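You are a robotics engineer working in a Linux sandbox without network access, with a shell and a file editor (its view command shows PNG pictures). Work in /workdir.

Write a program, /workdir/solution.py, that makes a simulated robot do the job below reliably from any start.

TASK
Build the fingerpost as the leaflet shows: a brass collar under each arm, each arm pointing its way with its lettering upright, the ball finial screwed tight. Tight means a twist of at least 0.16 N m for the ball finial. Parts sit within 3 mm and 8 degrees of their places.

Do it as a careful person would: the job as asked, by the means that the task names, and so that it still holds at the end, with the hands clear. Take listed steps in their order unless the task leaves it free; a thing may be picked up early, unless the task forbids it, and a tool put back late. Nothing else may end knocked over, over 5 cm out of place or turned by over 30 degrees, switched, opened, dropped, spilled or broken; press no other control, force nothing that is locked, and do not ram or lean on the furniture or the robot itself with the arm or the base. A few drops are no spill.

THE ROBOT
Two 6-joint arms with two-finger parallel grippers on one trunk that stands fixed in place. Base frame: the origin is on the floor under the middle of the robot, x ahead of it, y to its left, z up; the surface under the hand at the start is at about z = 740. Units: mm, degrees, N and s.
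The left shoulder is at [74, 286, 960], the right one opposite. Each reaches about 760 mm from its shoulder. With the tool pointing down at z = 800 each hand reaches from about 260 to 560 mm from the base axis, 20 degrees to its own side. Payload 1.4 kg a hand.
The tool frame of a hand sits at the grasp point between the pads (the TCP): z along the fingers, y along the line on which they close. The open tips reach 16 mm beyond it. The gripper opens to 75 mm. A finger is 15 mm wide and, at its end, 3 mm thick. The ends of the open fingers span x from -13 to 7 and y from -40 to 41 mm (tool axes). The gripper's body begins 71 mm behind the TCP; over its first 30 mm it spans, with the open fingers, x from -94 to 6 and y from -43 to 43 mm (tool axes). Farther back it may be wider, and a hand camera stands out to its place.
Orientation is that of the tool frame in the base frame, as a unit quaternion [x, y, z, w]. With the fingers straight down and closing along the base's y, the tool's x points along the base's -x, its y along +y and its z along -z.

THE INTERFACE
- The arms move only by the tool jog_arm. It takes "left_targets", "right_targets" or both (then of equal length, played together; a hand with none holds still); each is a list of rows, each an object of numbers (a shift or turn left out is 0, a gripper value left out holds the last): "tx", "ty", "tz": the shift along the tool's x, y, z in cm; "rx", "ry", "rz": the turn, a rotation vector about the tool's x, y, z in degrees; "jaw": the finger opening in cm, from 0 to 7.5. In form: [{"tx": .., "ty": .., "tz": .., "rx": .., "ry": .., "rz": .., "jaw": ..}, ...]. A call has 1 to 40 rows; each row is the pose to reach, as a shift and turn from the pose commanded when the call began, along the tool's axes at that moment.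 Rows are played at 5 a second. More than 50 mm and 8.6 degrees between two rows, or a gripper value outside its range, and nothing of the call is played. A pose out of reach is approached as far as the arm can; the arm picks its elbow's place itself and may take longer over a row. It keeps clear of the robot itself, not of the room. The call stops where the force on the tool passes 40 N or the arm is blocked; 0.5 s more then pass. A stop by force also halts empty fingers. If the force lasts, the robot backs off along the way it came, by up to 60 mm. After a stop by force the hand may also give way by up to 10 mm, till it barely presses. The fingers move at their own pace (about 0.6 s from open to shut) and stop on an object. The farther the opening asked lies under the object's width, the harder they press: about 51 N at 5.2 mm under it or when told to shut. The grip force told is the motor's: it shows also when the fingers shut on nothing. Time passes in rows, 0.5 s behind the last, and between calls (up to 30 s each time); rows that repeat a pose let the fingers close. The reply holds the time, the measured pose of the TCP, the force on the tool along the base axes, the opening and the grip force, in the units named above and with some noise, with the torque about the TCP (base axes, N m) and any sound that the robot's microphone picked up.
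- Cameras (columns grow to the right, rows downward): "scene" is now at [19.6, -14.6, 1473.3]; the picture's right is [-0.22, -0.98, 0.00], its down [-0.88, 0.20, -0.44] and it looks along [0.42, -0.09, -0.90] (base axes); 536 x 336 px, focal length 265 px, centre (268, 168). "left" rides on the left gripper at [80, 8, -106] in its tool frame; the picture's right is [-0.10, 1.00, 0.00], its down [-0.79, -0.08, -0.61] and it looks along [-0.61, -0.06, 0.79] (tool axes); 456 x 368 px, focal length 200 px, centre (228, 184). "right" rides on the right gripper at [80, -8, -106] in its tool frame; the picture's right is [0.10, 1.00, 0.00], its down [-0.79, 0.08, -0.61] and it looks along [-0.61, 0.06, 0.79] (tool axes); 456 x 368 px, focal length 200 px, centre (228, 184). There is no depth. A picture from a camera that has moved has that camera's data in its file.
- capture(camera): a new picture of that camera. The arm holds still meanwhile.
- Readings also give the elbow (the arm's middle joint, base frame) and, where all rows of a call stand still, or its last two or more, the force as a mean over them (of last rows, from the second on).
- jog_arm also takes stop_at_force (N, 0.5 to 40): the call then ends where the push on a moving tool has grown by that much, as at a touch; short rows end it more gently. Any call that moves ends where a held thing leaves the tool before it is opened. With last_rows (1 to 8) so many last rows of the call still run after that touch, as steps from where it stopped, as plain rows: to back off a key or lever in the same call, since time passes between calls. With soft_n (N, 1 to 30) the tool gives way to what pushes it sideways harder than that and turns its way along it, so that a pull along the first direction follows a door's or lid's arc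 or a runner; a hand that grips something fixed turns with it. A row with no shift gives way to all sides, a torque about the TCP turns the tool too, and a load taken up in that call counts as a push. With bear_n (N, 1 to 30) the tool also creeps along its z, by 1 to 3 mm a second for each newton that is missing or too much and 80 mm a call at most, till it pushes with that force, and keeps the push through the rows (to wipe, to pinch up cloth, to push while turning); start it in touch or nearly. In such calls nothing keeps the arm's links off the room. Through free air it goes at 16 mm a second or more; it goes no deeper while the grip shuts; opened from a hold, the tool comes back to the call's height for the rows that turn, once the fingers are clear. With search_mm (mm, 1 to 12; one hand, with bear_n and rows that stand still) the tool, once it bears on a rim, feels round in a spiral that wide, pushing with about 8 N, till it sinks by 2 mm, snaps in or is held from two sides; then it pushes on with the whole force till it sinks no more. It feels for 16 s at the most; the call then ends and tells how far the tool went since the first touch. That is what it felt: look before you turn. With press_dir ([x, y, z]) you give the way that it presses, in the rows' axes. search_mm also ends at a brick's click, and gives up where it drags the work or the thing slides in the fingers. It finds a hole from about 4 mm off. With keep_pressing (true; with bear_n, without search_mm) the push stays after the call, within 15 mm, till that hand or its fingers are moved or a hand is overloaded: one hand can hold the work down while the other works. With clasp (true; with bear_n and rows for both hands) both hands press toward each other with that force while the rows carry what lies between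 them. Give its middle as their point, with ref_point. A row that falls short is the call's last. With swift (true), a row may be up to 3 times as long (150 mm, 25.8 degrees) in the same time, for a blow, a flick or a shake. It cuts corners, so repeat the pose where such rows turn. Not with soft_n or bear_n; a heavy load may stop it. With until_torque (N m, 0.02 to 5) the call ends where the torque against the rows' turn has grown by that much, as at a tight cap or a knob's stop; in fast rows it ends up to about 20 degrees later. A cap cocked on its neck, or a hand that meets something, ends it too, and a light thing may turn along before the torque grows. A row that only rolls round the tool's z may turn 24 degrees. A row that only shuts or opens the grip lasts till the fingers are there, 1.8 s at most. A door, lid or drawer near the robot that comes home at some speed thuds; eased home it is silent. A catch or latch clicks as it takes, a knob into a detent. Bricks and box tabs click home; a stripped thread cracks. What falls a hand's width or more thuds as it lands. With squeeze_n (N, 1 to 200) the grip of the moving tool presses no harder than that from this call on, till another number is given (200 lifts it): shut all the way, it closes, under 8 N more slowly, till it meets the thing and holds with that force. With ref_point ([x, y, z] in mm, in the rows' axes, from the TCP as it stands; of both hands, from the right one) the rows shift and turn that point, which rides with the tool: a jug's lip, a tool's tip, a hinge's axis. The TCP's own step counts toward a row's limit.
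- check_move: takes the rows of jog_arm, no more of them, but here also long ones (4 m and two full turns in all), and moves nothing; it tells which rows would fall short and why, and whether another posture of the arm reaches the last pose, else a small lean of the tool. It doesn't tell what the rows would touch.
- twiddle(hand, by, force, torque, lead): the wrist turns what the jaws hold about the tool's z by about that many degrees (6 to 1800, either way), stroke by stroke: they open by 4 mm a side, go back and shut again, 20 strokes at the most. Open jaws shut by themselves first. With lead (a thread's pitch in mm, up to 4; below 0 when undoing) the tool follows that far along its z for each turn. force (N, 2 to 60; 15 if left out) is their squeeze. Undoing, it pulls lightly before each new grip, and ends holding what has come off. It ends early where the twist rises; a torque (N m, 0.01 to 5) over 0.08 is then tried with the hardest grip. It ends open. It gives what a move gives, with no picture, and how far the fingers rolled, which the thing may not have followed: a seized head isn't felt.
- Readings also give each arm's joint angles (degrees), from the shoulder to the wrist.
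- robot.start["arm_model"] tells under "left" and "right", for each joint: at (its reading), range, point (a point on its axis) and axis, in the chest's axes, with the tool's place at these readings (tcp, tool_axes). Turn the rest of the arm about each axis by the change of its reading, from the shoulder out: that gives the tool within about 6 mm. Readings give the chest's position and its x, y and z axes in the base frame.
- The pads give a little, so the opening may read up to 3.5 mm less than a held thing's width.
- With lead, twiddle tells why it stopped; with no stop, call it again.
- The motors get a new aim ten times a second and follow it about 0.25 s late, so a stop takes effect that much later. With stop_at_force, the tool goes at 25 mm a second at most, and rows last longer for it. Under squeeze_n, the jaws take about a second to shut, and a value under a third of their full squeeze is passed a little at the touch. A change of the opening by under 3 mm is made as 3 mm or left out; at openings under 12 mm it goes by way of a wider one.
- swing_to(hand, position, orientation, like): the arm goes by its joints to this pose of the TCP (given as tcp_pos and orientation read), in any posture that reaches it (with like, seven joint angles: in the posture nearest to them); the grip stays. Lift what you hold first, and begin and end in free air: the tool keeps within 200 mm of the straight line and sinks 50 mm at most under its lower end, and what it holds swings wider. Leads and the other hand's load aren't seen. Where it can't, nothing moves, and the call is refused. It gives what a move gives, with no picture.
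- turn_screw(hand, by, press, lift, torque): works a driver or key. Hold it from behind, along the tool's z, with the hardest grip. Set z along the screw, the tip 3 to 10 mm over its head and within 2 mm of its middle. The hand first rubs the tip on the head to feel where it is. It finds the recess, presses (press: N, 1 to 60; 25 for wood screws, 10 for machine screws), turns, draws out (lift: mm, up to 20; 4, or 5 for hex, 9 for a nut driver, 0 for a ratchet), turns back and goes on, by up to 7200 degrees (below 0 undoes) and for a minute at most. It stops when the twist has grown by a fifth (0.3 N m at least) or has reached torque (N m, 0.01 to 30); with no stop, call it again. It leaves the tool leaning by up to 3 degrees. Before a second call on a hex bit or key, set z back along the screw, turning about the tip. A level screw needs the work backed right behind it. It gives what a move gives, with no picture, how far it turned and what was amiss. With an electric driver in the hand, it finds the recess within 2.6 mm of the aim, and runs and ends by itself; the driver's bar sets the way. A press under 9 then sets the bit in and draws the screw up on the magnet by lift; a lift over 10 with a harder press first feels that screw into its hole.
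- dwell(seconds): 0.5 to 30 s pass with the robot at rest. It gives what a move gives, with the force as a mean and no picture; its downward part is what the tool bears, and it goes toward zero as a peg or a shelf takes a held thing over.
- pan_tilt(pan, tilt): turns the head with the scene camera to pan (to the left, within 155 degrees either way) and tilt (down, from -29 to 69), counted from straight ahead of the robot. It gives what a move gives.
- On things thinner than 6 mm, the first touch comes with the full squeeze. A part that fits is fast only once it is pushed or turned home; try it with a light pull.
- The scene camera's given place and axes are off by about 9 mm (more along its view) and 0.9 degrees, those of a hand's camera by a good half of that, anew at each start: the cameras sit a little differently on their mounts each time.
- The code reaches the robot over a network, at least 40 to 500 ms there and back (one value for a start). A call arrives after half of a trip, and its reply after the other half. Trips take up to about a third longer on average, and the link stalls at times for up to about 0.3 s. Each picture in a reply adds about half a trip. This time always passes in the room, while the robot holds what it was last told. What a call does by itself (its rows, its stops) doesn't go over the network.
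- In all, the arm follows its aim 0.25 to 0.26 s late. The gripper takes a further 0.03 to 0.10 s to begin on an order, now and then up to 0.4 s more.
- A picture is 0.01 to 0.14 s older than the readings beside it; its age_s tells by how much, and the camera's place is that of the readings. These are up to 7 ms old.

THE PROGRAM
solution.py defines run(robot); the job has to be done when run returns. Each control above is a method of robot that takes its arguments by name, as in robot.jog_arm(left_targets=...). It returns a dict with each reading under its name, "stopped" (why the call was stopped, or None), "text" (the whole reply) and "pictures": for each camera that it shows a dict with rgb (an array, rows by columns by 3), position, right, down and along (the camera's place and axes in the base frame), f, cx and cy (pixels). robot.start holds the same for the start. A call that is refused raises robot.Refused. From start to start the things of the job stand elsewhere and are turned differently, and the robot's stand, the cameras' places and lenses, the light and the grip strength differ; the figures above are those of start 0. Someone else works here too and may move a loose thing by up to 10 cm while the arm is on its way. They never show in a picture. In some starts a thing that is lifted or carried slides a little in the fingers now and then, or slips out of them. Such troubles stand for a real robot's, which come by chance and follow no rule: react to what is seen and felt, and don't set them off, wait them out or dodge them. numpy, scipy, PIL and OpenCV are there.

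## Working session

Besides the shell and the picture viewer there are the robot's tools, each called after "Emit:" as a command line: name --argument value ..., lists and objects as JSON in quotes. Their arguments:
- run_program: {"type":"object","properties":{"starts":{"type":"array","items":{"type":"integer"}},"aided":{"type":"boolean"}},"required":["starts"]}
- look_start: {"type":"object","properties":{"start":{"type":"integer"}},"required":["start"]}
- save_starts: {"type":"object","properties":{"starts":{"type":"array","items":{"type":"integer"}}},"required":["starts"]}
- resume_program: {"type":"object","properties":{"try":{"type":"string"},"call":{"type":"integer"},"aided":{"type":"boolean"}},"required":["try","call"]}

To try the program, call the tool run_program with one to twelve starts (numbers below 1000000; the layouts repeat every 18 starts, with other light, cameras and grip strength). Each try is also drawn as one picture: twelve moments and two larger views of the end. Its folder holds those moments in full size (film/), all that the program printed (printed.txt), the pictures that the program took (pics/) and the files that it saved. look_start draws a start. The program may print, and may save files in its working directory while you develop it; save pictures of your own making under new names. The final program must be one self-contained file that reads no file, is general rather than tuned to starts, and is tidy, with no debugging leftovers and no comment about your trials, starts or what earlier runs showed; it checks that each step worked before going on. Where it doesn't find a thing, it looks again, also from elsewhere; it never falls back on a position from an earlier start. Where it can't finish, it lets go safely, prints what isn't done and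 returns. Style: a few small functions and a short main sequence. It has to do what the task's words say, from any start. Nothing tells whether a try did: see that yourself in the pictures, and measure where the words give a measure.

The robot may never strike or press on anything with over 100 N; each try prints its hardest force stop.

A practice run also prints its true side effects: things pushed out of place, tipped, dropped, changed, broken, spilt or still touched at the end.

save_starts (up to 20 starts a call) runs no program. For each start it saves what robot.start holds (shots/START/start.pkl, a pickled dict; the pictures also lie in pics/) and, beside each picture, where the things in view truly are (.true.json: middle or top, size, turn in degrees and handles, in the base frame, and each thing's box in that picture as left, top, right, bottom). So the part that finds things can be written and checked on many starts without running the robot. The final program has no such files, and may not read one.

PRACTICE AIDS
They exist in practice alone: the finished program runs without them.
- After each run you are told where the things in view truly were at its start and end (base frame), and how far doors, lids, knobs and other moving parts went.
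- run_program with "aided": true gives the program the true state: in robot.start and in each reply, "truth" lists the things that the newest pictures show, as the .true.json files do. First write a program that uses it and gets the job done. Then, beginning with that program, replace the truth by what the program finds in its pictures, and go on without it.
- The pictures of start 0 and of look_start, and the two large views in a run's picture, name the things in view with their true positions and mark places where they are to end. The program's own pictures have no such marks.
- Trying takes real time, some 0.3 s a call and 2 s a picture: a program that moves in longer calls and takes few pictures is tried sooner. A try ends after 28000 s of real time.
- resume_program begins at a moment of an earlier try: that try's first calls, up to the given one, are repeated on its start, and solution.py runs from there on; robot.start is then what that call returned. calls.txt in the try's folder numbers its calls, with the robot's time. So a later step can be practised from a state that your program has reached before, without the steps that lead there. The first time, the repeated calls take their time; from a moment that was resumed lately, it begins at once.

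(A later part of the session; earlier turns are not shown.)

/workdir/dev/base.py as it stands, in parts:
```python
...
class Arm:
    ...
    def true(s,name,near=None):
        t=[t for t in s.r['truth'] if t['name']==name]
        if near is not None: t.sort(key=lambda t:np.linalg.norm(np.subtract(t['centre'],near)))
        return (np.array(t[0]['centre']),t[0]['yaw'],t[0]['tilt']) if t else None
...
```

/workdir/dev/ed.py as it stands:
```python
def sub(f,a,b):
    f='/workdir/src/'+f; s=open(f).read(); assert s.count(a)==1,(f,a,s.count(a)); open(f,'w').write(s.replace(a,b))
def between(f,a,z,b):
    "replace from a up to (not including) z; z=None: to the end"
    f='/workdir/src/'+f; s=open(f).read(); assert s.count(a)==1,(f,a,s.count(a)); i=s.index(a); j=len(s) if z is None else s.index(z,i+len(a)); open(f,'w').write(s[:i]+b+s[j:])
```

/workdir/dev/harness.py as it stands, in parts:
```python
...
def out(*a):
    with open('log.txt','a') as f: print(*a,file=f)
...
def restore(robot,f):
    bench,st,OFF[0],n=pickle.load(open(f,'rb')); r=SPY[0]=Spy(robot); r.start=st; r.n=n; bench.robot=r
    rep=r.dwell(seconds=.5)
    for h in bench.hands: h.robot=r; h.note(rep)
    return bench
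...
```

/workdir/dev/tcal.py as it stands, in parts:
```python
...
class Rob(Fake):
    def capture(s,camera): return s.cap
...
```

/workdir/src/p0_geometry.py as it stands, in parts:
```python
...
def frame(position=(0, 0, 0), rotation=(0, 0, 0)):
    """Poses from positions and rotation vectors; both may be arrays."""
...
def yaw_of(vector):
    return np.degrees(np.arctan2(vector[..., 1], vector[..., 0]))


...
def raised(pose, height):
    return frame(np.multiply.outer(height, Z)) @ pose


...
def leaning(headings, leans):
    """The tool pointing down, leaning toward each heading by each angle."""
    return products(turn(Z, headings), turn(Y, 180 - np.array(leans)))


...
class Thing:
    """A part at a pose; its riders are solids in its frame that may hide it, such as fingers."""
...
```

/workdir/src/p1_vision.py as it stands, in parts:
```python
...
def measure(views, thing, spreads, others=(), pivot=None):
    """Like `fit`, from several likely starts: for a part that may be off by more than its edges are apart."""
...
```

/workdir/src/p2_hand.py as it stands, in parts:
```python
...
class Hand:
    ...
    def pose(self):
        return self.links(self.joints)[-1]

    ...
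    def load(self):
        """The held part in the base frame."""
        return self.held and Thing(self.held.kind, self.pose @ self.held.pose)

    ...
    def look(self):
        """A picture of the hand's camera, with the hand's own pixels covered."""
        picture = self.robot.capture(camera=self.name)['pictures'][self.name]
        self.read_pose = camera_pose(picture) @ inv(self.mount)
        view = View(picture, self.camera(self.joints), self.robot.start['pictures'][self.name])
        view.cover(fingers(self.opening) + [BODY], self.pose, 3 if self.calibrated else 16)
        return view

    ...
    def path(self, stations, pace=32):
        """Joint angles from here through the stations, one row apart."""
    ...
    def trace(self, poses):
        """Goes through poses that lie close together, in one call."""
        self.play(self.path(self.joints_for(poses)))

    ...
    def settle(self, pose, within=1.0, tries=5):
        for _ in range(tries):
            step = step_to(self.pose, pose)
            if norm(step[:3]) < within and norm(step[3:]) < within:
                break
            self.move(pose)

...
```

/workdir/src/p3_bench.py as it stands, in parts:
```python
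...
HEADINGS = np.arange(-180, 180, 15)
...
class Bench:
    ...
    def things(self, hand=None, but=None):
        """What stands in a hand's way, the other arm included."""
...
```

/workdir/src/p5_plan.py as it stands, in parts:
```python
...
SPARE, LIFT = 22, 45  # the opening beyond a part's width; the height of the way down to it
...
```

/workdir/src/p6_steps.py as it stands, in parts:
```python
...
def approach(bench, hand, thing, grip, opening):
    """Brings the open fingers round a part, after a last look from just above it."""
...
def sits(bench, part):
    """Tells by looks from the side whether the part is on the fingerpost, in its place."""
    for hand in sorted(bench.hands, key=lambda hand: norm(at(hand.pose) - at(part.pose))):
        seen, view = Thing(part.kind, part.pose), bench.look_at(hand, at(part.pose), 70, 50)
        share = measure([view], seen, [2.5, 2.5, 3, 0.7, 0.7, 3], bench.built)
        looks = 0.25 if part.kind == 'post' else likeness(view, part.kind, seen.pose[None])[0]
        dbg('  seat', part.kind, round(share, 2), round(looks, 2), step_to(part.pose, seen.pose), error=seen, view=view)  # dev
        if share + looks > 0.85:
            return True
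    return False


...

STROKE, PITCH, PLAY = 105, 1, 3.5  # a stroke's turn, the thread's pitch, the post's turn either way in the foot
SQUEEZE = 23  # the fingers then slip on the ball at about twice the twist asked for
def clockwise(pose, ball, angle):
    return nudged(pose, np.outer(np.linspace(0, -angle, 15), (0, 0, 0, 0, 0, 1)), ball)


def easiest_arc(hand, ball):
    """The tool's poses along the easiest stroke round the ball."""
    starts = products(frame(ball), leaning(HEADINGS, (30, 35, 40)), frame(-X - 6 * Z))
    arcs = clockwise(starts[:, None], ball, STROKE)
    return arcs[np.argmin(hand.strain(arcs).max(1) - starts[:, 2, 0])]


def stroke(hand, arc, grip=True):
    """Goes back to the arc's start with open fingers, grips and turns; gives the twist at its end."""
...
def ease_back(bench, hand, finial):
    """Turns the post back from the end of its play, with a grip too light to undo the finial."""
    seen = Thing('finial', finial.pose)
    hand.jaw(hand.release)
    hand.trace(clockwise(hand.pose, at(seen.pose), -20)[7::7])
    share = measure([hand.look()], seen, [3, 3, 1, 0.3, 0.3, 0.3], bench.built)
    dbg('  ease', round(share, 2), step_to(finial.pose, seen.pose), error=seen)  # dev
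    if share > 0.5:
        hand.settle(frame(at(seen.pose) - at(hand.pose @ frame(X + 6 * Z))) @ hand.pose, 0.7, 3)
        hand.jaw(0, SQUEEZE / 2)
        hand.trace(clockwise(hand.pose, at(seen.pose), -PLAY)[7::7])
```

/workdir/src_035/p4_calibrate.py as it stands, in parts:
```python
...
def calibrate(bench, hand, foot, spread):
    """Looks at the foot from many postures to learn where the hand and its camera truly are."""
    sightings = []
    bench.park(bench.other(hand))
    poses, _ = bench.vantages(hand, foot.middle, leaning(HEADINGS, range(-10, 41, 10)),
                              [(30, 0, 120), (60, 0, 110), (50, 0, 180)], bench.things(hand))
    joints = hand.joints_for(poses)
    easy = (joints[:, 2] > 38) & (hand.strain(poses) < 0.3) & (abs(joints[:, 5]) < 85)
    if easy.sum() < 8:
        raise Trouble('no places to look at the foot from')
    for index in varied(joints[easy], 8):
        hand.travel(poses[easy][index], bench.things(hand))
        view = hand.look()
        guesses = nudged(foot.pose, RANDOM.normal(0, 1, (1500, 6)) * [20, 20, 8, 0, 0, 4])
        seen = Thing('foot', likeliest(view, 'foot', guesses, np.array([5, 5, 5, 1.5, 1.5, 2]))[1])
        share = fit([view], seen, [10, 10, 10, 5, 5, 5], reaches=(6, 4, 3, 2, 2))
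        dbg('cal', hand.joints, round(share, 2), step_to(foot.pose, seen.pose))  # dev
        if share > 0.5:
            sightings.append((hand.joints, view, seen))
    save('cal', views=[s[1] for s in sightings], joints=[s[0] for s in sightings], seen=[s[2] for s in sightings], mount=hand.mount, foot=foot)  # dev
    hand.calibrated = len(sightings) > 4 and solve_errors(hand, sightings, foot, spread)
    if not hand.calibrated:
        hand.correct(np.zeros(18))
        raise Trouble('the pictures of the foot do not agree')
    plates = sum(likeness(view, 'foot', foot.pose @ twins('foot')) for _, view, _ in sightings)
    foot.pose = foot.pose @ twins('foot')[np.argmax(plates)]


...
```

```bash
cd /workdir; grep -h " seat" runs/03[4-6]*/log.txt | python -c "
import sys,re,numpy as np
R=[]
for l in sys.stdin:
    v=[np.array(x.split(),float) for x in re.findall(r'\[([-0-9. e+]+)\]',l)]; w=l.split()
    if len(v)<2: print('noerr',l.strip()); continue
    R.append((w[3],float(w[4]),float(w[5]),np.linalg.norm(v[0][:3]),v[0][2],np.linalg.norm(v[1])))
for ok in (1,0):
    print('present' if ok else 'absent')
    S=sorted([r for r in R if (r[5]<15)==ok],key=lambda r:(r[1]+r[2])*(1 if ok else -1))
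    print(len(S))
    for r in S[:22]: print('  %-7s share %.2f looks %.2f step %.1f dz %.1f err %.0f'%r)
    if ok:
        for r in sorted(S,key=lambda r:-r[3])[:10]: print('     big %-7s share %.2f looks %.2f step %.1f dz %.1f err %.0f'%r)
"; sed -n 150,166p runs/036_start9/log.txt | cut -c1-200
```

```text
present
163
  post    share 0.69 looks 0.25 step 3.3 dz 3.1 err 4
  post    share 0.75 looks 0.25 step 3.0 dz 2.7 err 3
  post    share 0.75 looks 0.25 step 2.0 dz 1.4 err 3
  post    share 0.76 looks 0.25 step 2.5 dz 2.5 err 4
  post    share 0.78 looks 0.25 step 1.8 dz 1.3 err 4
  post    share 0.80 looks 0.25 step 2.5 dz 2.2 err 3
  post    share 0.80 looks 0.25 step 2.0 dz 1.6 err 2
  green   share 0.61 looks 0.46 step 3.6 dz 2.1 err 6
  post    share 0.83 looks 0.25 step 2.2 dz 2.1 err 2
  post    share 0.85 looks 0.25 step 3.2 dz 2.5 err 5
  post    share 0.85 looks 0.25 step 2.6 dz 2.5 err 3
  post    share 0.85 looks 0.25 step 3.1 dz 2.6 err 3
  post    share 0.86 looks 0.25 step 2.7 dz 2.5 err 4
  post    share 0.86 looks 0.25 step 3.5 dz 2.6 err 5
  post    share 0.88 looks 0.25 step 0.9 dz 0.8 err 2
  post    share 0.89 looks 0.25 step 2.9 dz 2.5 err 2
  post    share 0.90 looks 0.25 step 2.7 dz 2.1 err 3
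  white   share 0.82 looks 0.44 step 2.0 dz 0.7 err 1
  red     share 0.74 looks 0.52 step 3.9 dz -0.1 err 3
  yellow  share 0.65 looks 0.63 step 0.9 dz 0.0 err 3
  yellow  share 0.81 looks 0.48 step 1.8 dz 0.0 err 3
  collar  share 0.90 looks 0.39 step 1.1 dz -1.0 err 1
     big finial  share 0.90 looks 0.79 step 6.3 dz 1.5 err 7
     big blue    share 0.86 looks 0.73 step 4.2 dz -1.0 err 3
     big green   share 0.83 looks 0.53 step 4.2 dz 1.1 err 6
     big white   share 0.89 looks 0.75 step 4.0 dz -0.3 err 3
     big collar  share 0.90 looks 0.64 step 4.0 dz 0.5 err 2
     big finial  share 0.91 looks 0.74 step 4.0 dz 2.7 err 4
     big white   share 0.90 looks 0.57 step 3.9 dz 0.2 err 2
     big green   share 0.86 looks 0.75 step 3.9 dz 1.2 err 2
     big yellow  share 0.92 looks 0.60 step 3.9 dz 0.2 err 0
     big red     share 0.74 looks 0.52 step 3.9 dz -0.1 err 3
absent
75
  finial  share 0.53 looks 0.39 step 17.1 dz 7.0 err 285
  yellow  share 0.68 looks 0.12 step 5.7 dz -2.5 err 351
  post    share 0.53 looks 0.25 step 11.9 dz 10.7 err 274
  post    share 0.51 looks 0.25 step 9.8 dz 6.0 err 274
  post    share 0.45 looks 0.25 step 13.3 dz -12.5 err 284
  post    share 0.44 looks 0.25 step 9.7 dz 5.0 err 214
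  yellow  share 0.66 looks 0.02 step 6.7 dz -1.7 err 356
  post    share 0.41 looks 0.25 step 7.7 dz 2.9 err 213
  post    share 0.41 looks 0.25 step 8.4 dz 6.6 err 223
  yellow  share 0.58 looks 0.07 step 5.8 dz -3.6 err 352
  post    share 0.38 looks 0.25 step 17.4 dz 15.6 err 220
  post    share 0.37 looks 0.25 step 16.4 dz -15.2 err 212
  blue    share 0.63 looks -0.02 step 13.5 dz 13.3 err 345
  post    share 0.36 looks 0.25 step 16.5 dz -15.3 err 211
  post    share 0.35 looks 0.25 step 14.9 dz -5.1 err 257
  white   share 0.50 looks 0.09 step 4.9 dz 1.5 err 353
  collar  share 0.59 looks 0.00 step 3.9 dz -3.8 err 191
  post    share 0.33 looks 0.25 step 12.1 dz 4.3 err 292
  post    share 0.33 looks 0.25 step 6.5 dz 3.2 err 221
  blue    share 0.59 looks -0.02 step 13.1 dz 12.2 err 100
  blue    share 0.61 looks -0.04 step 12.9 dz 8.1 err 91
  post    share 0.31 looks 0.25 step 1.1 dz 1.0 err 262
      [209] heard: thud
 210  420s     route 25 84 4 [14.4 28.1] 
 213  429s   seat blue 0.83 0.77 [ 2.3 -1.1  0.8  0.   2.4  1.1] ERR [ 0.4 -3.   1. ] 2.4
 213  429s CHECKPOINT 10 cpu 92 
 216  439s locate collar 30 1.9 [0. 0. 1.] ERR [ 0.7  0.2 -0.1]
 216  439s locate collar 30 1.45 [0. 1. 0.] ERR [-5.9 -2.7  7. ]
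 218  443s   confirm [0.74, 0.43] [ 1.1 -0.8 -0.2] ERR [ 1.8 -0.7 -0.3]
 218  443s   beside tray 0.52 ERR [-10.9  -7.4   1.2]
 218  443s   beside rests 0.11 
 218  443s plan collar hand 0 cost 1.1 take 0.5/0.0 w 48 final [384.4   0.7 930.4] q [  3.  68.  39.  51. -28. -51.] [48. 16. 84. 47. 19. 31.] 
 218  443s     route 25 2 2 [19.1 21.6] 
 223  449s pregrasp collar 0.78 like 0.56 [ 1.1 -0.5 -0.4 -0.  -0.  -0.1] ERR [ 1.8 -0.3 -0.5]
 227  454s   grip [-0.4  0.2 -0.8 -0.2 -0.   0.1] [-0.8  0.6  1.7] 
 230  458s   lifted 24.1 [ 7.9 -0.5 -0.3] 
 230  458s     route 25 18 2 [20.3 20.7] 
 234  467s   views (-80, 163, 2.2) own 17.0 
 235  467s   base post 0.81 [ 2.2  0.1  1.3 -0.2  1.9 -0.3] 
```

```bash
cd /workdir/dev; cat t9.py; ls ../runs/036_start0 | head -30; for s in 0 2 7 9 11 15; do tail -32 ../runs/036_start$s/printed.txt | head -0; done; python t9.py 036 2>&1 | tail -20
```

```text
from pic import *
import sys
for r in sys.argv[1:]:
    fs=sorted(glob.glob('/workdir/runs/%s/d/*seat.pkl'%r))
    for f in fs[-3:]:
        d=pickle.load(open(f,'rb')); T=[Thing(*t) for t in d['truth']]
        print(r,f[-13:-9],*['%s %.0f (%.0f,%.0f)'%(t.kind,(yaw_of(t.pose[:3,0])+45)%90-45,*at(t.pose)[:2]) for t in T if t.kind in ('foot','post',*ARMS) and (at(t.pose)[2]>790 or t.kind=='foot')])
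calls.txt
cp_0.pkl
cp_1.pkl
cp_10.pkl
cp_11.pkl
cp_12.pkl
cp_13.pkl
cp_2.pkl
cp_3.pkl
cp_4.pkl
cp_5.pkl
cp_6.pkl
cp_7.pkl
cp_8.pkl
cp_9.pkl
d
film
film.png
log.txt
pics
printed.txt
solution.py
```

```bash
cd /workdir/dev; python t9.py 036_start0 036_start2 036_start7 036_start9 036_start11 036_start15; cat ../runs/036_start0/printed.txt | tail -5; ls ../runs/036_start0/pics | tail -3; python - <<'E'
import json,glob
print(json.dumps(json.load(open(glob.glob('/workdir/shots/0/pics/*scene*.true.json')[0])),indent=0)[:3000].replace('\n',' '))
E
```

```text
036_start0 0479 foot 0 (389,0) post 0 (389,0) blue 0 (389,-1) yellow 0 (390,0) green 0 (389,-1) red 1 (389,0)
036_start0 0522 foot 0 (389,0) post 0 (389,0) blue 0 (389,-1) yellow 0 (390,0) green 0 (389,0) red 1 (389,0) white 0 (390,0)
036_start0 0704 foot 0 (389,0) post 0 (389,0) blue -2 (389,0) yellow -3 (389,-0) green -3 (388,-1) red -3 (389,0) white -2 (389,-0)
036_start2 0497 foot -1 (387,0) post -1 (387,0) blue -1 (387,0) yellow -1 (387,-0) green -1 (387,0) red 0 (387,0)
036_start2 0538 foot -1 (387,0) post 0 (387,0) blue -1 (387,0) yellow -1 (387,-0) green -1 (387,0) red 0 (387,0) white 0 (387,0)
036_start2 0723 foot -1 (387,0) post -2 (386,0) blue -4 (386,0) yellow -5 (386,-0) green -5 (386,0) red -5 (385,-1) white -4 (386,-1)
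036_start7 0485 foot -1 (386,-1) post -1 (386,-1) blue -1 (386,-1) yellow 0 (386,-1) green 0 (386,-1) red -2 (386,-2)
036_start7 0525 foot -1 (386,-1) post -1 (386,-1) blue -1 (386,-1) yellow 0 (386,-1) green 0 (386,-1) red -2 (386,-2) white -1 (386,-0)
036_start7 0718 foot -1 (386,-1) post -1 (386,-2) blue -4 (386,-2) yellow -4 (386,-1) green -4 (386,-2) red -5 (386,-2) white -4 (386,-2)
036_start9 0555 foot 0 (384,-2) post 0 (382,-0) blue 0 (383,-2) yellow 0 (382,-1) green 0 (382,-2) red -1 (381,-2) white 0 (380,-1)
036_start9 0755 foot 0 (384,-2) blue -2 (383,-2) yellow -2 (383,-2) green -3 (383,-2) red -2 (383,-3) white -1 (383,-2)
036_start9 0789 foot 0 (384,-2) blue -3 (384,-2) yellow -4 (384,-3) green -4 (383,-2) red -4 (383,-2) white -3 (383,-2)
036_start11 0537 foot -2 (391,-2) post -2 (392,-2) blue -2 (392,-3) yellow -1 (392,-3) green -1 (392,-3) red -1 (392,-2)
036_start11 0581 foot -2 (391,-2) post -1 (392,-2) blue -2 (392,-3) yellow -1 (392,-3) green -1 (392,-2) red -1 (392,-2) white -2 (392,-2)
036_start11 0770 foot -2 (391,-2) post -2 (391,-2) blue -4 (391,-3) yellow -4 (391,-3) green -5 (391,-3) red -5 (391,-2) white -5 (391,-3)
036_start15 0837 foot -1 (385,28) post -1 (385,28) blue -1 (385,28) yellow -2 (385,28) green -1 (386,28) red -1 (386,28) white 0 (386,28)
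036_start15 0840 foot -1 (385,28) post -1 (385,28) blue -1 (385,28) green -1 (386,28) red -1 (386,28) white 0 (386,28)
036_start15 1024 foot -1 (385,28) post -1 (385,29) blue -3 (385,28) yellow -4 (385,28) green -4 (386,29) red -4 (385,29) white -4 (385,29)
The fingerpost is built.
752_right.png
761_right.json
761_right.png
{ "time_s": 0.0, "things": [ { "name": "iron signpost foot", "centre": [ 417.0, -120.0, 762.0 ], "size": [ 120.0, 120.0, 44.0 ], "yaw": 105.0, "tilt": 0, "foot_top_z": [ 740.0, 784.0 ], "box": [ 249, 127, 301, 173 ] }, { "name": "square post", "centre": [ 388.0, -340.0, 758.0 ], "size": [ 12.0, 12.0, 230.0 ], "yaw": 90.0, "tilt": 90, "foot_top_z": [ 752.0, 764.0 ], "box": [ 334, 113, 362, 177 ] }, { "name": "brass collar", "centre": [ 491.0, -276.0, 746.0 ], "size": [ 26.0, 26.0, 12.0 ], "yaw": 131.0, "tilt": 0, "foot_top_z": [ 740.0, 752.0 ], "box": [ 312, 117, 321, 126 ] }, { "name": "blue sign arm", "centre": [ 436.0, 268.0, 757.0 ], "size": [ 142.0, 24.0, 26.0 ], "yaw": -94.0, "tilt": 0, "foot_top_z": [ 744.0, 770.0 ], "box": [ 119, 160, 170, 174 ] }, { "name": "brass collar", "centre": [ 298.0, -470.0, 750.0 ], "size": [ 26.0, 26.0, 12.0 ], "yaw": 90.0, "tilt": 0, "foot_top_z": [ 744.0, 756.0 ], "box": [ 392, 157, 402, 167 ] }, { "name": "yellow sign arm", "centre": [ 263.0, 279.0, 757.0 ], "size": [ 142.0, 24.0, 26.0 ], "yaw": -94.0, "tilt": 0, "foot_top_z": [ 744.0, 770.0 ], "box": [ 113, 217, 169, 233 ] }, { "name": "brass collar", "centre": [ 388.0, -410.0, 750.0 ], "size": [ 26.0, 26.0, 12.0 ], "yaw": 90.0, "tilt": 0, "foot_top_z": [ 744.0, 756.0 ], "box": [ 362, 136, 372, 145 ] }, { "name": "green sign arm", "centre": [ 646.0, 355.0, 753.0 ], "size": [ 142.0, 24.0, 26.0 ], "yaw": 60.0, "tilt": 0, "foot_top_z": [ 740.0, 766.0 ] }, { "name":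 "brass collar", "centre": [ 388.0, -470.0, 750.0 ], "size": [ 26.0, 26.0, 12.0 ], "yaw": 90.0, "tilt": 0, "foot_top_z": [ 744.0, 756.0 ], "box": [ 380, 133, 390, 141 ] }, { "name": "red sign arm", "centre": [ 321.0, 275.0, 757.0 ], "size": [ 142.0, 24.0, 26.0 ], "yaw": -94.0, "tilt": 0, "foot_top_z": [ 744.0, 770.0 ], "box": [ 115, 197, 170, 212 ] }, { "name": "brass collar", "centre": [ 495.0, -374.0, 750.0 ], "size": [ 26.0, 26.0, 12.0 ], "yaw": -175.0, "tilt": 0, "foot_top_z": [ 744.0, 756.0 ] }, { "name": "white sign arm", "centre": [ 379.0, 271.0, 757.0 ], "size": [ 142.0, 24.0, 26.0 ], "yaw": -94.0, "tilt": 0, "foot_top_z": [ 744.0, 770.0 ], "box": [ 117, 178, 170, 193 ] }, { "name": "ball finial", "centre": [ 514.0, -483.0, 759.0 ], "size": [ 32.0, 32.0, 42.0 ], "yaw": 48.0, "tilt": 80, "foot_top_z": [ 734.0, 783.0 ], "box": [ 370, 97, 380, 109 ] }, { "name": "collar tray", "centre": [ 388.0, -405.0, 746.0 ], "size": [ 230.0, 320.0, 13.0 ], "yaw": -90.0, "tilt": 0, "foot_top_z": [ 740.0, 753.0 ], "box": [ 316, 95, 416, 196 ] }, { "name": "sign arm tray", "centre": [ 379.0, 270.0, 746.0 ], "size": [ 230.0, 320.0, 13.0 ], "yaw": -94.0, "tilt": 0, "foot_top_z": [ 740.0, 753.0 ], "box": [ 99, 135, 188, 247 ] }, { "name": "fingerpost leaflet", "centre": [ 701.0, -101.0, 873.0 ], "size": [ 420.0, 193.0, 265.0 ], "yaw": -98.0, "tilt": 0, "foot_top_z": [ 740.0, 1005.0 ], "box": [ 169, 0, 319, 106 ] } ] }
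```

```bash
cd /workdir/dev; cat > e1.py <<'E'
from ed import *
sub('p6_steps.py',"""        if share + looks > 0.85:
""","""        if share + looks > 0.87 and norm(at(seen.pose) - at(part.pose)) < 10:
""")
sub('p4_calibrate.py',"""leaning(HEADINGS, range(-10, 41, 10)),
                              [(30, 0, 120), (60, 0, 110), (50, 0, 180)], bench.things(hand))""","""leaning(HEADINGS, range(-10, 61, 10)),
                              [(30, 0, 120), (60, 0, 110), (50, 0, 180), (70, 0, 240)], bench.things(hand))""")
E
python e1.py; grep CHECKPOINT ../runs/036_start0/log.txt | tail -3; cat > /workdir/solution.py <<'E'
import sys; sys.path.insert(0,'/workdir/dev')
from harness import *
from p7_main import *
def run(robot):
    robot.start=pickle.load(open('/workdir/runs/036_start0/cp_1.pkl','rb'))[1]
    bench=restore(robot,'/workdir/runs/036_start0/cp_1.pkl'); r=bench.robot
    def show(tag):
        r.capture(camera='scene'); a=list(r.raw); r.capture(camera='right'); a+=r.raw
        out(tag,{t['name'].split()[0]:t['yaw'] for t in a if 'tray' not in t['name'] and 'leaf' not in t['name'] and 'collar' not in t['name']},hand.moment,'tool',yaw_of(hand.pose[:3,2]).round(1))
    finial=bench.built.pop(); bench.due=[finial]
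    hand, seen = bench.right, Thing('finial', raised(finial.pose, 3))
    show('start')
    approach(bench, hand, seen, inv(seen.pose) @ easiest_arc(hand, at(seen.pose))[0], 32 + SPARE)
    ball=at(seen.pose); arc=easiest_arc(hand,ball)
    for k in range(2):
        stroke(hand,arc); show('tight')
        hand.jaw(hand.release); show('open')
        hand.trace(clockwise(hand.pose, at(seen.pose), -20)[7::7])
        share = measure([hand.look()], seen, [3, 3, 1, 0.3, 0.3, 0.3], bench.built)
        hand.settle(frame(at(seen.pose) - at(hand.pose @ frame(X + 6 * Z))) @ hand.pose, 0.7, 3)
        hand.jaw(0, SQUEEZE / 2); show('gripped')
        for i in range(5):
            hand.trace(clockwise(hand.pose, at(seen.pose), -3.5)[7::7]); show('back')
        hand.jaw(hand.release); show('open')
E
```

```text
 522  910s CHECKPOINT 2 cpu 144 
 704 1414s CHECKPOINT 1 cpu 176 
 705 1419s CHECKPOINT 0 cpu 177 
```

Emit:
resume_program --try "036_start0" --call 704 --aided true

```text
start 0: the program ran to its end; ended at 1480 s after 86 calls; force stops 0; side effects: none; picture: runs/037_start0/film.png
truly, at the start (base frame, mm): iron signpost foot middle [417.0, -120.0, 762.0], turned 105.0 degrees; square post middle [388.0, -340.0, 758.0], turned 90.0 degrees; brass collar middle [491.0, -276.0, 746.0], turned 131.0 degrees; blue sign arm middle [436.0, 268.0, 757.0], turned -94.0 degrees; brass collar middle [298.0, -470.0, 750.0], turned 90.0 degrees; yellow sign arm middle [263.0, 279.0, 757.0], turned -94.0 degrees; brass collar middle [388.0, -410.0, 750.0], turned 90.0 degrees; green sign arm middle [646.0, 355.0, 753.0], turned 60.0 degrees; brass collar middle [388.0, -470.0, 750.0], turned 90.0 degrees; red sign arm middle [321.0, 275.0,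 757.0], turned -94.0 degrees; brass collar middle [495.0, -374.0, 750.0], turned -175.0 degrees; white sign arm middle [379.0, 271.0, 757.0], turned -94.0 degrees; ball finial middle [514.0, -483.0, 759.0], turned 48.0 degrees; collar tray middle [388.0, -405.0, 746.0], turned -90.0 degrees; sign arm tray middle [379.0, 270.0, 746.0], turned -94.0 degrees; fingerpost leaflet middle [701.0, -101.0, 873.0], turned -98.0 degrees
truly, at the end (base frame, mm): iron signpost foot middle [389.0, 0.0, 762.0], turned 90.0 degrees; square post middle [389.0, 0.0, 869.0], turned -176.0 degrees; brass collar middle [389.0, 0.0, 790.0], turned -103.0 degrees; blue sign arm middle [388.0, 59.0, 809.0], turned 91.0 degrees; brass collar middle [389.0, 0.0, 942.0], turned -76.0 degrees; yellow sign arm middle [390.0, -59.0, 847.0], turned -89.0 degrees; brass collar middle [389.0, 0.0, 866.0], turned -156.0 degrees; green sign arm middle [448.0, 1.0, 885.0], turned 1.0 degrees; brass collar middle [389.0, 0.0, 904.0], turned -148.0 degrees; red sign arm middle [388.0, 59.0, 923.0], turned 91.0 degrees; brass collar middle [389.0, 0.0, 828.0], turned -85.0 degrees; white sign arm middle [390.0, -59.0, 961.0], turned -89.0 degrees; ball finial middle [389.0, 0.0, 996.0], turned -27.0 degrees; sign arm tray middle [380.0, 270.0, 746.0], turned -94.0 degrees; fingerpost leaflet middle [701.0, -101.0, 873.0], turned -98.0 degrees
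```

```bash
cd /workdir; cat runs/037_start0/log.txt | cut -c1-220
```

```text
start {'iron': 90.0, 'square': 180.0, 'blue': 88.0, 'yellow': -93.0, 'green': -3.0, 'red': 87.0, 'white': -92.0, 'ball': -31.0} [-0.   0.1 -0. ] tool 74.5
 712 1419s pregrasp finial 0.88 like 0.77 [ 0.3 -0.9 -0.8 -0.1 -0.  -0. ] ERR [ 1.  -1.3  1.3]
 718 1425s   grip [-0.5  0.2  0.1  0.   0.1 -0.1] [2.3 1.2 1.5] 
 723 1435s   stroke 30.5 [0.0, 0.09, 0.46] [-1.3 -3.6  0.7] [-2.7  2.3  1.6  0.4  0.5  2.1] 
tight {'iron': 90.0, 'square': 174.0, 'blue': 88.0, 'yellow': -93.0, 'green': -4.0, 'red': 87.0, 'white': -92.0, 'ball': -37.0} [0.  0.1 0.5] tool -12.6
open {'iron': 90.0, 'square': 176.0, 'blue': 88.0, 'yellow': -93.0, 'green': -4.0, 'red': 87.0, 'white': -92.0, 'ball': -35.0} [0.1 0.  0. ] tool -13.9
gripped {'iron': 90.0, 'square': 177.0, 'blue': 88.0, 'yellow': -93.0, 'green': -4.0, 'red': 87.0, 'white': -92.0, 'ball': -34.0} [-0.  0. -0.] tool 5.0
back {'iron': 90.0, 'square': 180.0, 'blue': 88.0, 'yellow': -93.0, 'green': -4.0, 'red': 87.0, 'white': -92.0, 'ball': -31.0} [ 0.   0.1 -0. ] tool 7.8
back {'iron': 90.0, 'square': -177.0, 'blue': 89.0, 'yellow': -91.0, 'green': -1.0, 'red': 89.0, 'white': -90.0, 'ball': -28.0} [-0.   0.1 -0.1] tool 10.8
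back {'iron': 90.0, 'square': -175.0, 'blue': 91.0, 'yellow': -89.0, 'green': 1.0, 'red': 91.0, 'white': -88.0, 'ball': -26.0} [-0.   0.  -0.2] tool 14.0
back {'iron': 90.0, 'square': -175.0, 'blue': 91.0, 'yellow': -89.0, 'green': 1.0, 'red': 91.0, 'white': -88.0, 'ball': -26.0} [-0.1  0.  -0.2] tool 17.6
back {'iron': 90.0, 'square': -175.0, 'blue': 91.0, 'yellow': -89.0, 'green': 1.0, 'red': 91.0, 'white': -88.0, 'ball': -26.0} [ 0.   0.1 -0.3] tool 20.6
open {'iron': 90.0, 'square': -176.0, 'blue': 91.0, 'yellow': -89.0, 'green': 1.0, 'red': 91.0, 'white': -88.0, 'ball': -27.0} [ 0.   0.  -0.1] tool 21.9
 759 1464s   stroke 30.5 [0.07, 0.07, 0.49] [-3.3 -6.  -1.2] [-4.7  2.1  0.4  0.1  1.2  2.4] 
tight {'iron': 90.0, 'square': 174.0, 'blue': 88.0, 'yellow': -92.0, 'green': -2.0, 'red': 88.0, 'white': -92.0, 'ball': -37.0} [0.1 0.1 0.5] tool -12.8
open {'iron': 90.0, 'square': 176.0, 'blue': 88.0, 'yellow': -92.0, 'green': -2.0, 'red': 88.0, 'white': -92.0, 'ball': -35.0} [0.  0.1 0.1] tool -14.2
gripped {'iron': 90.0, 'square': 177.0, 'blue': 88.0, 'yellow': -92.0, 'green': -2.0, 'red': 88.0, 'white': -92.0, 'ball': -34.0} [ 0.  -0.1 -0. ] tool 4.1
back {'iron': 90.0, 'square': -180.0, 'blue': 88.0, 'yellow': -92.0, 'green': -2.0, 'red': 88.0, 'white': -92.0, 'ball': -31.0} [-0.   0.1 -0.1] tool 7.0
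back {'iron': 90.0, 'square': -177.0, 'blue': 89.0, 'yellow': -91.0, 'green': -1.0, 'red': 89.0, 'white': -91.0, 'ball': -28.0} [-0.   0.1 -0.1] tool 9.9
back {'iron': 90.0, 'square': -175.0, 'blue': 91.0, 'yellow': -89.0, 'green': 1.0, 'red': 91.0, 'white': -89.0, 'ball': -26.0} [-0.1  0.  -0.3] tool 13.3
back {'iron': 90.0, 'square': -175.0, 'blue': 91.0, 'yellow': -89.0, 'green': 1.0, 'red': 91.0, 'white': -89.0, 'ball': -26.0} [ 0.   0.  -0.2] tool 17.1
back {'iron': 90.0, 'square': -175.0, 'blue': 91.0, 'yellow': -89.0, 'green': 1.0, 'red': 91.0, 'white': -89.0, 'ball': -26.0} [-0.   0.  -0.3] tool 20.4
open {'iron': 90.0, 'square': -176.0, 'blue': 91.0, 'yellow': -89.0, 'green': 1.0, 'red': 91.0, 'white': -89.0, 'ball': -27.0} [ 0. -0. -0.] tool 19.9
```

```bash
cd /workdir/dev; cat > e1.py <<'E'
from ed import *
sub('p6_steps.py',"STROKE, PITCH, PLAY = 105, 1, 3.5  # a stroke's turn, the thread's pitch, the post's turn either way in the foot","STROKE, PITCH, PLAY = 105, 1, 4.2  # a stroke's turn, the thread's pitch, the post's turn either way in the foot")
sub('p6_steps.py','''"""Turns the post back from the end of its play, with a grip too light to undo the finial."""''','''"""Brings the arms, then the post, back to the middle of their play, with a grip too light to undo the finial."""''')
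sub('p6_steps.py',"""        hand.trace(clockwise(hand.pose, at(seen.pose), -PLAY)[7::7])
""","""        for angle in (-2 * PLAY, PLAY):
            hand.trace(clockwise(hand.pose, at(seen.pose), angle)[7::7])
""")
E
python e1.py; cat > /workdir/solution.py <<'E'
import sys; sys.path.insert(0,'/workdir/dev')
from harness import *
E
```

```text
(no output)
```

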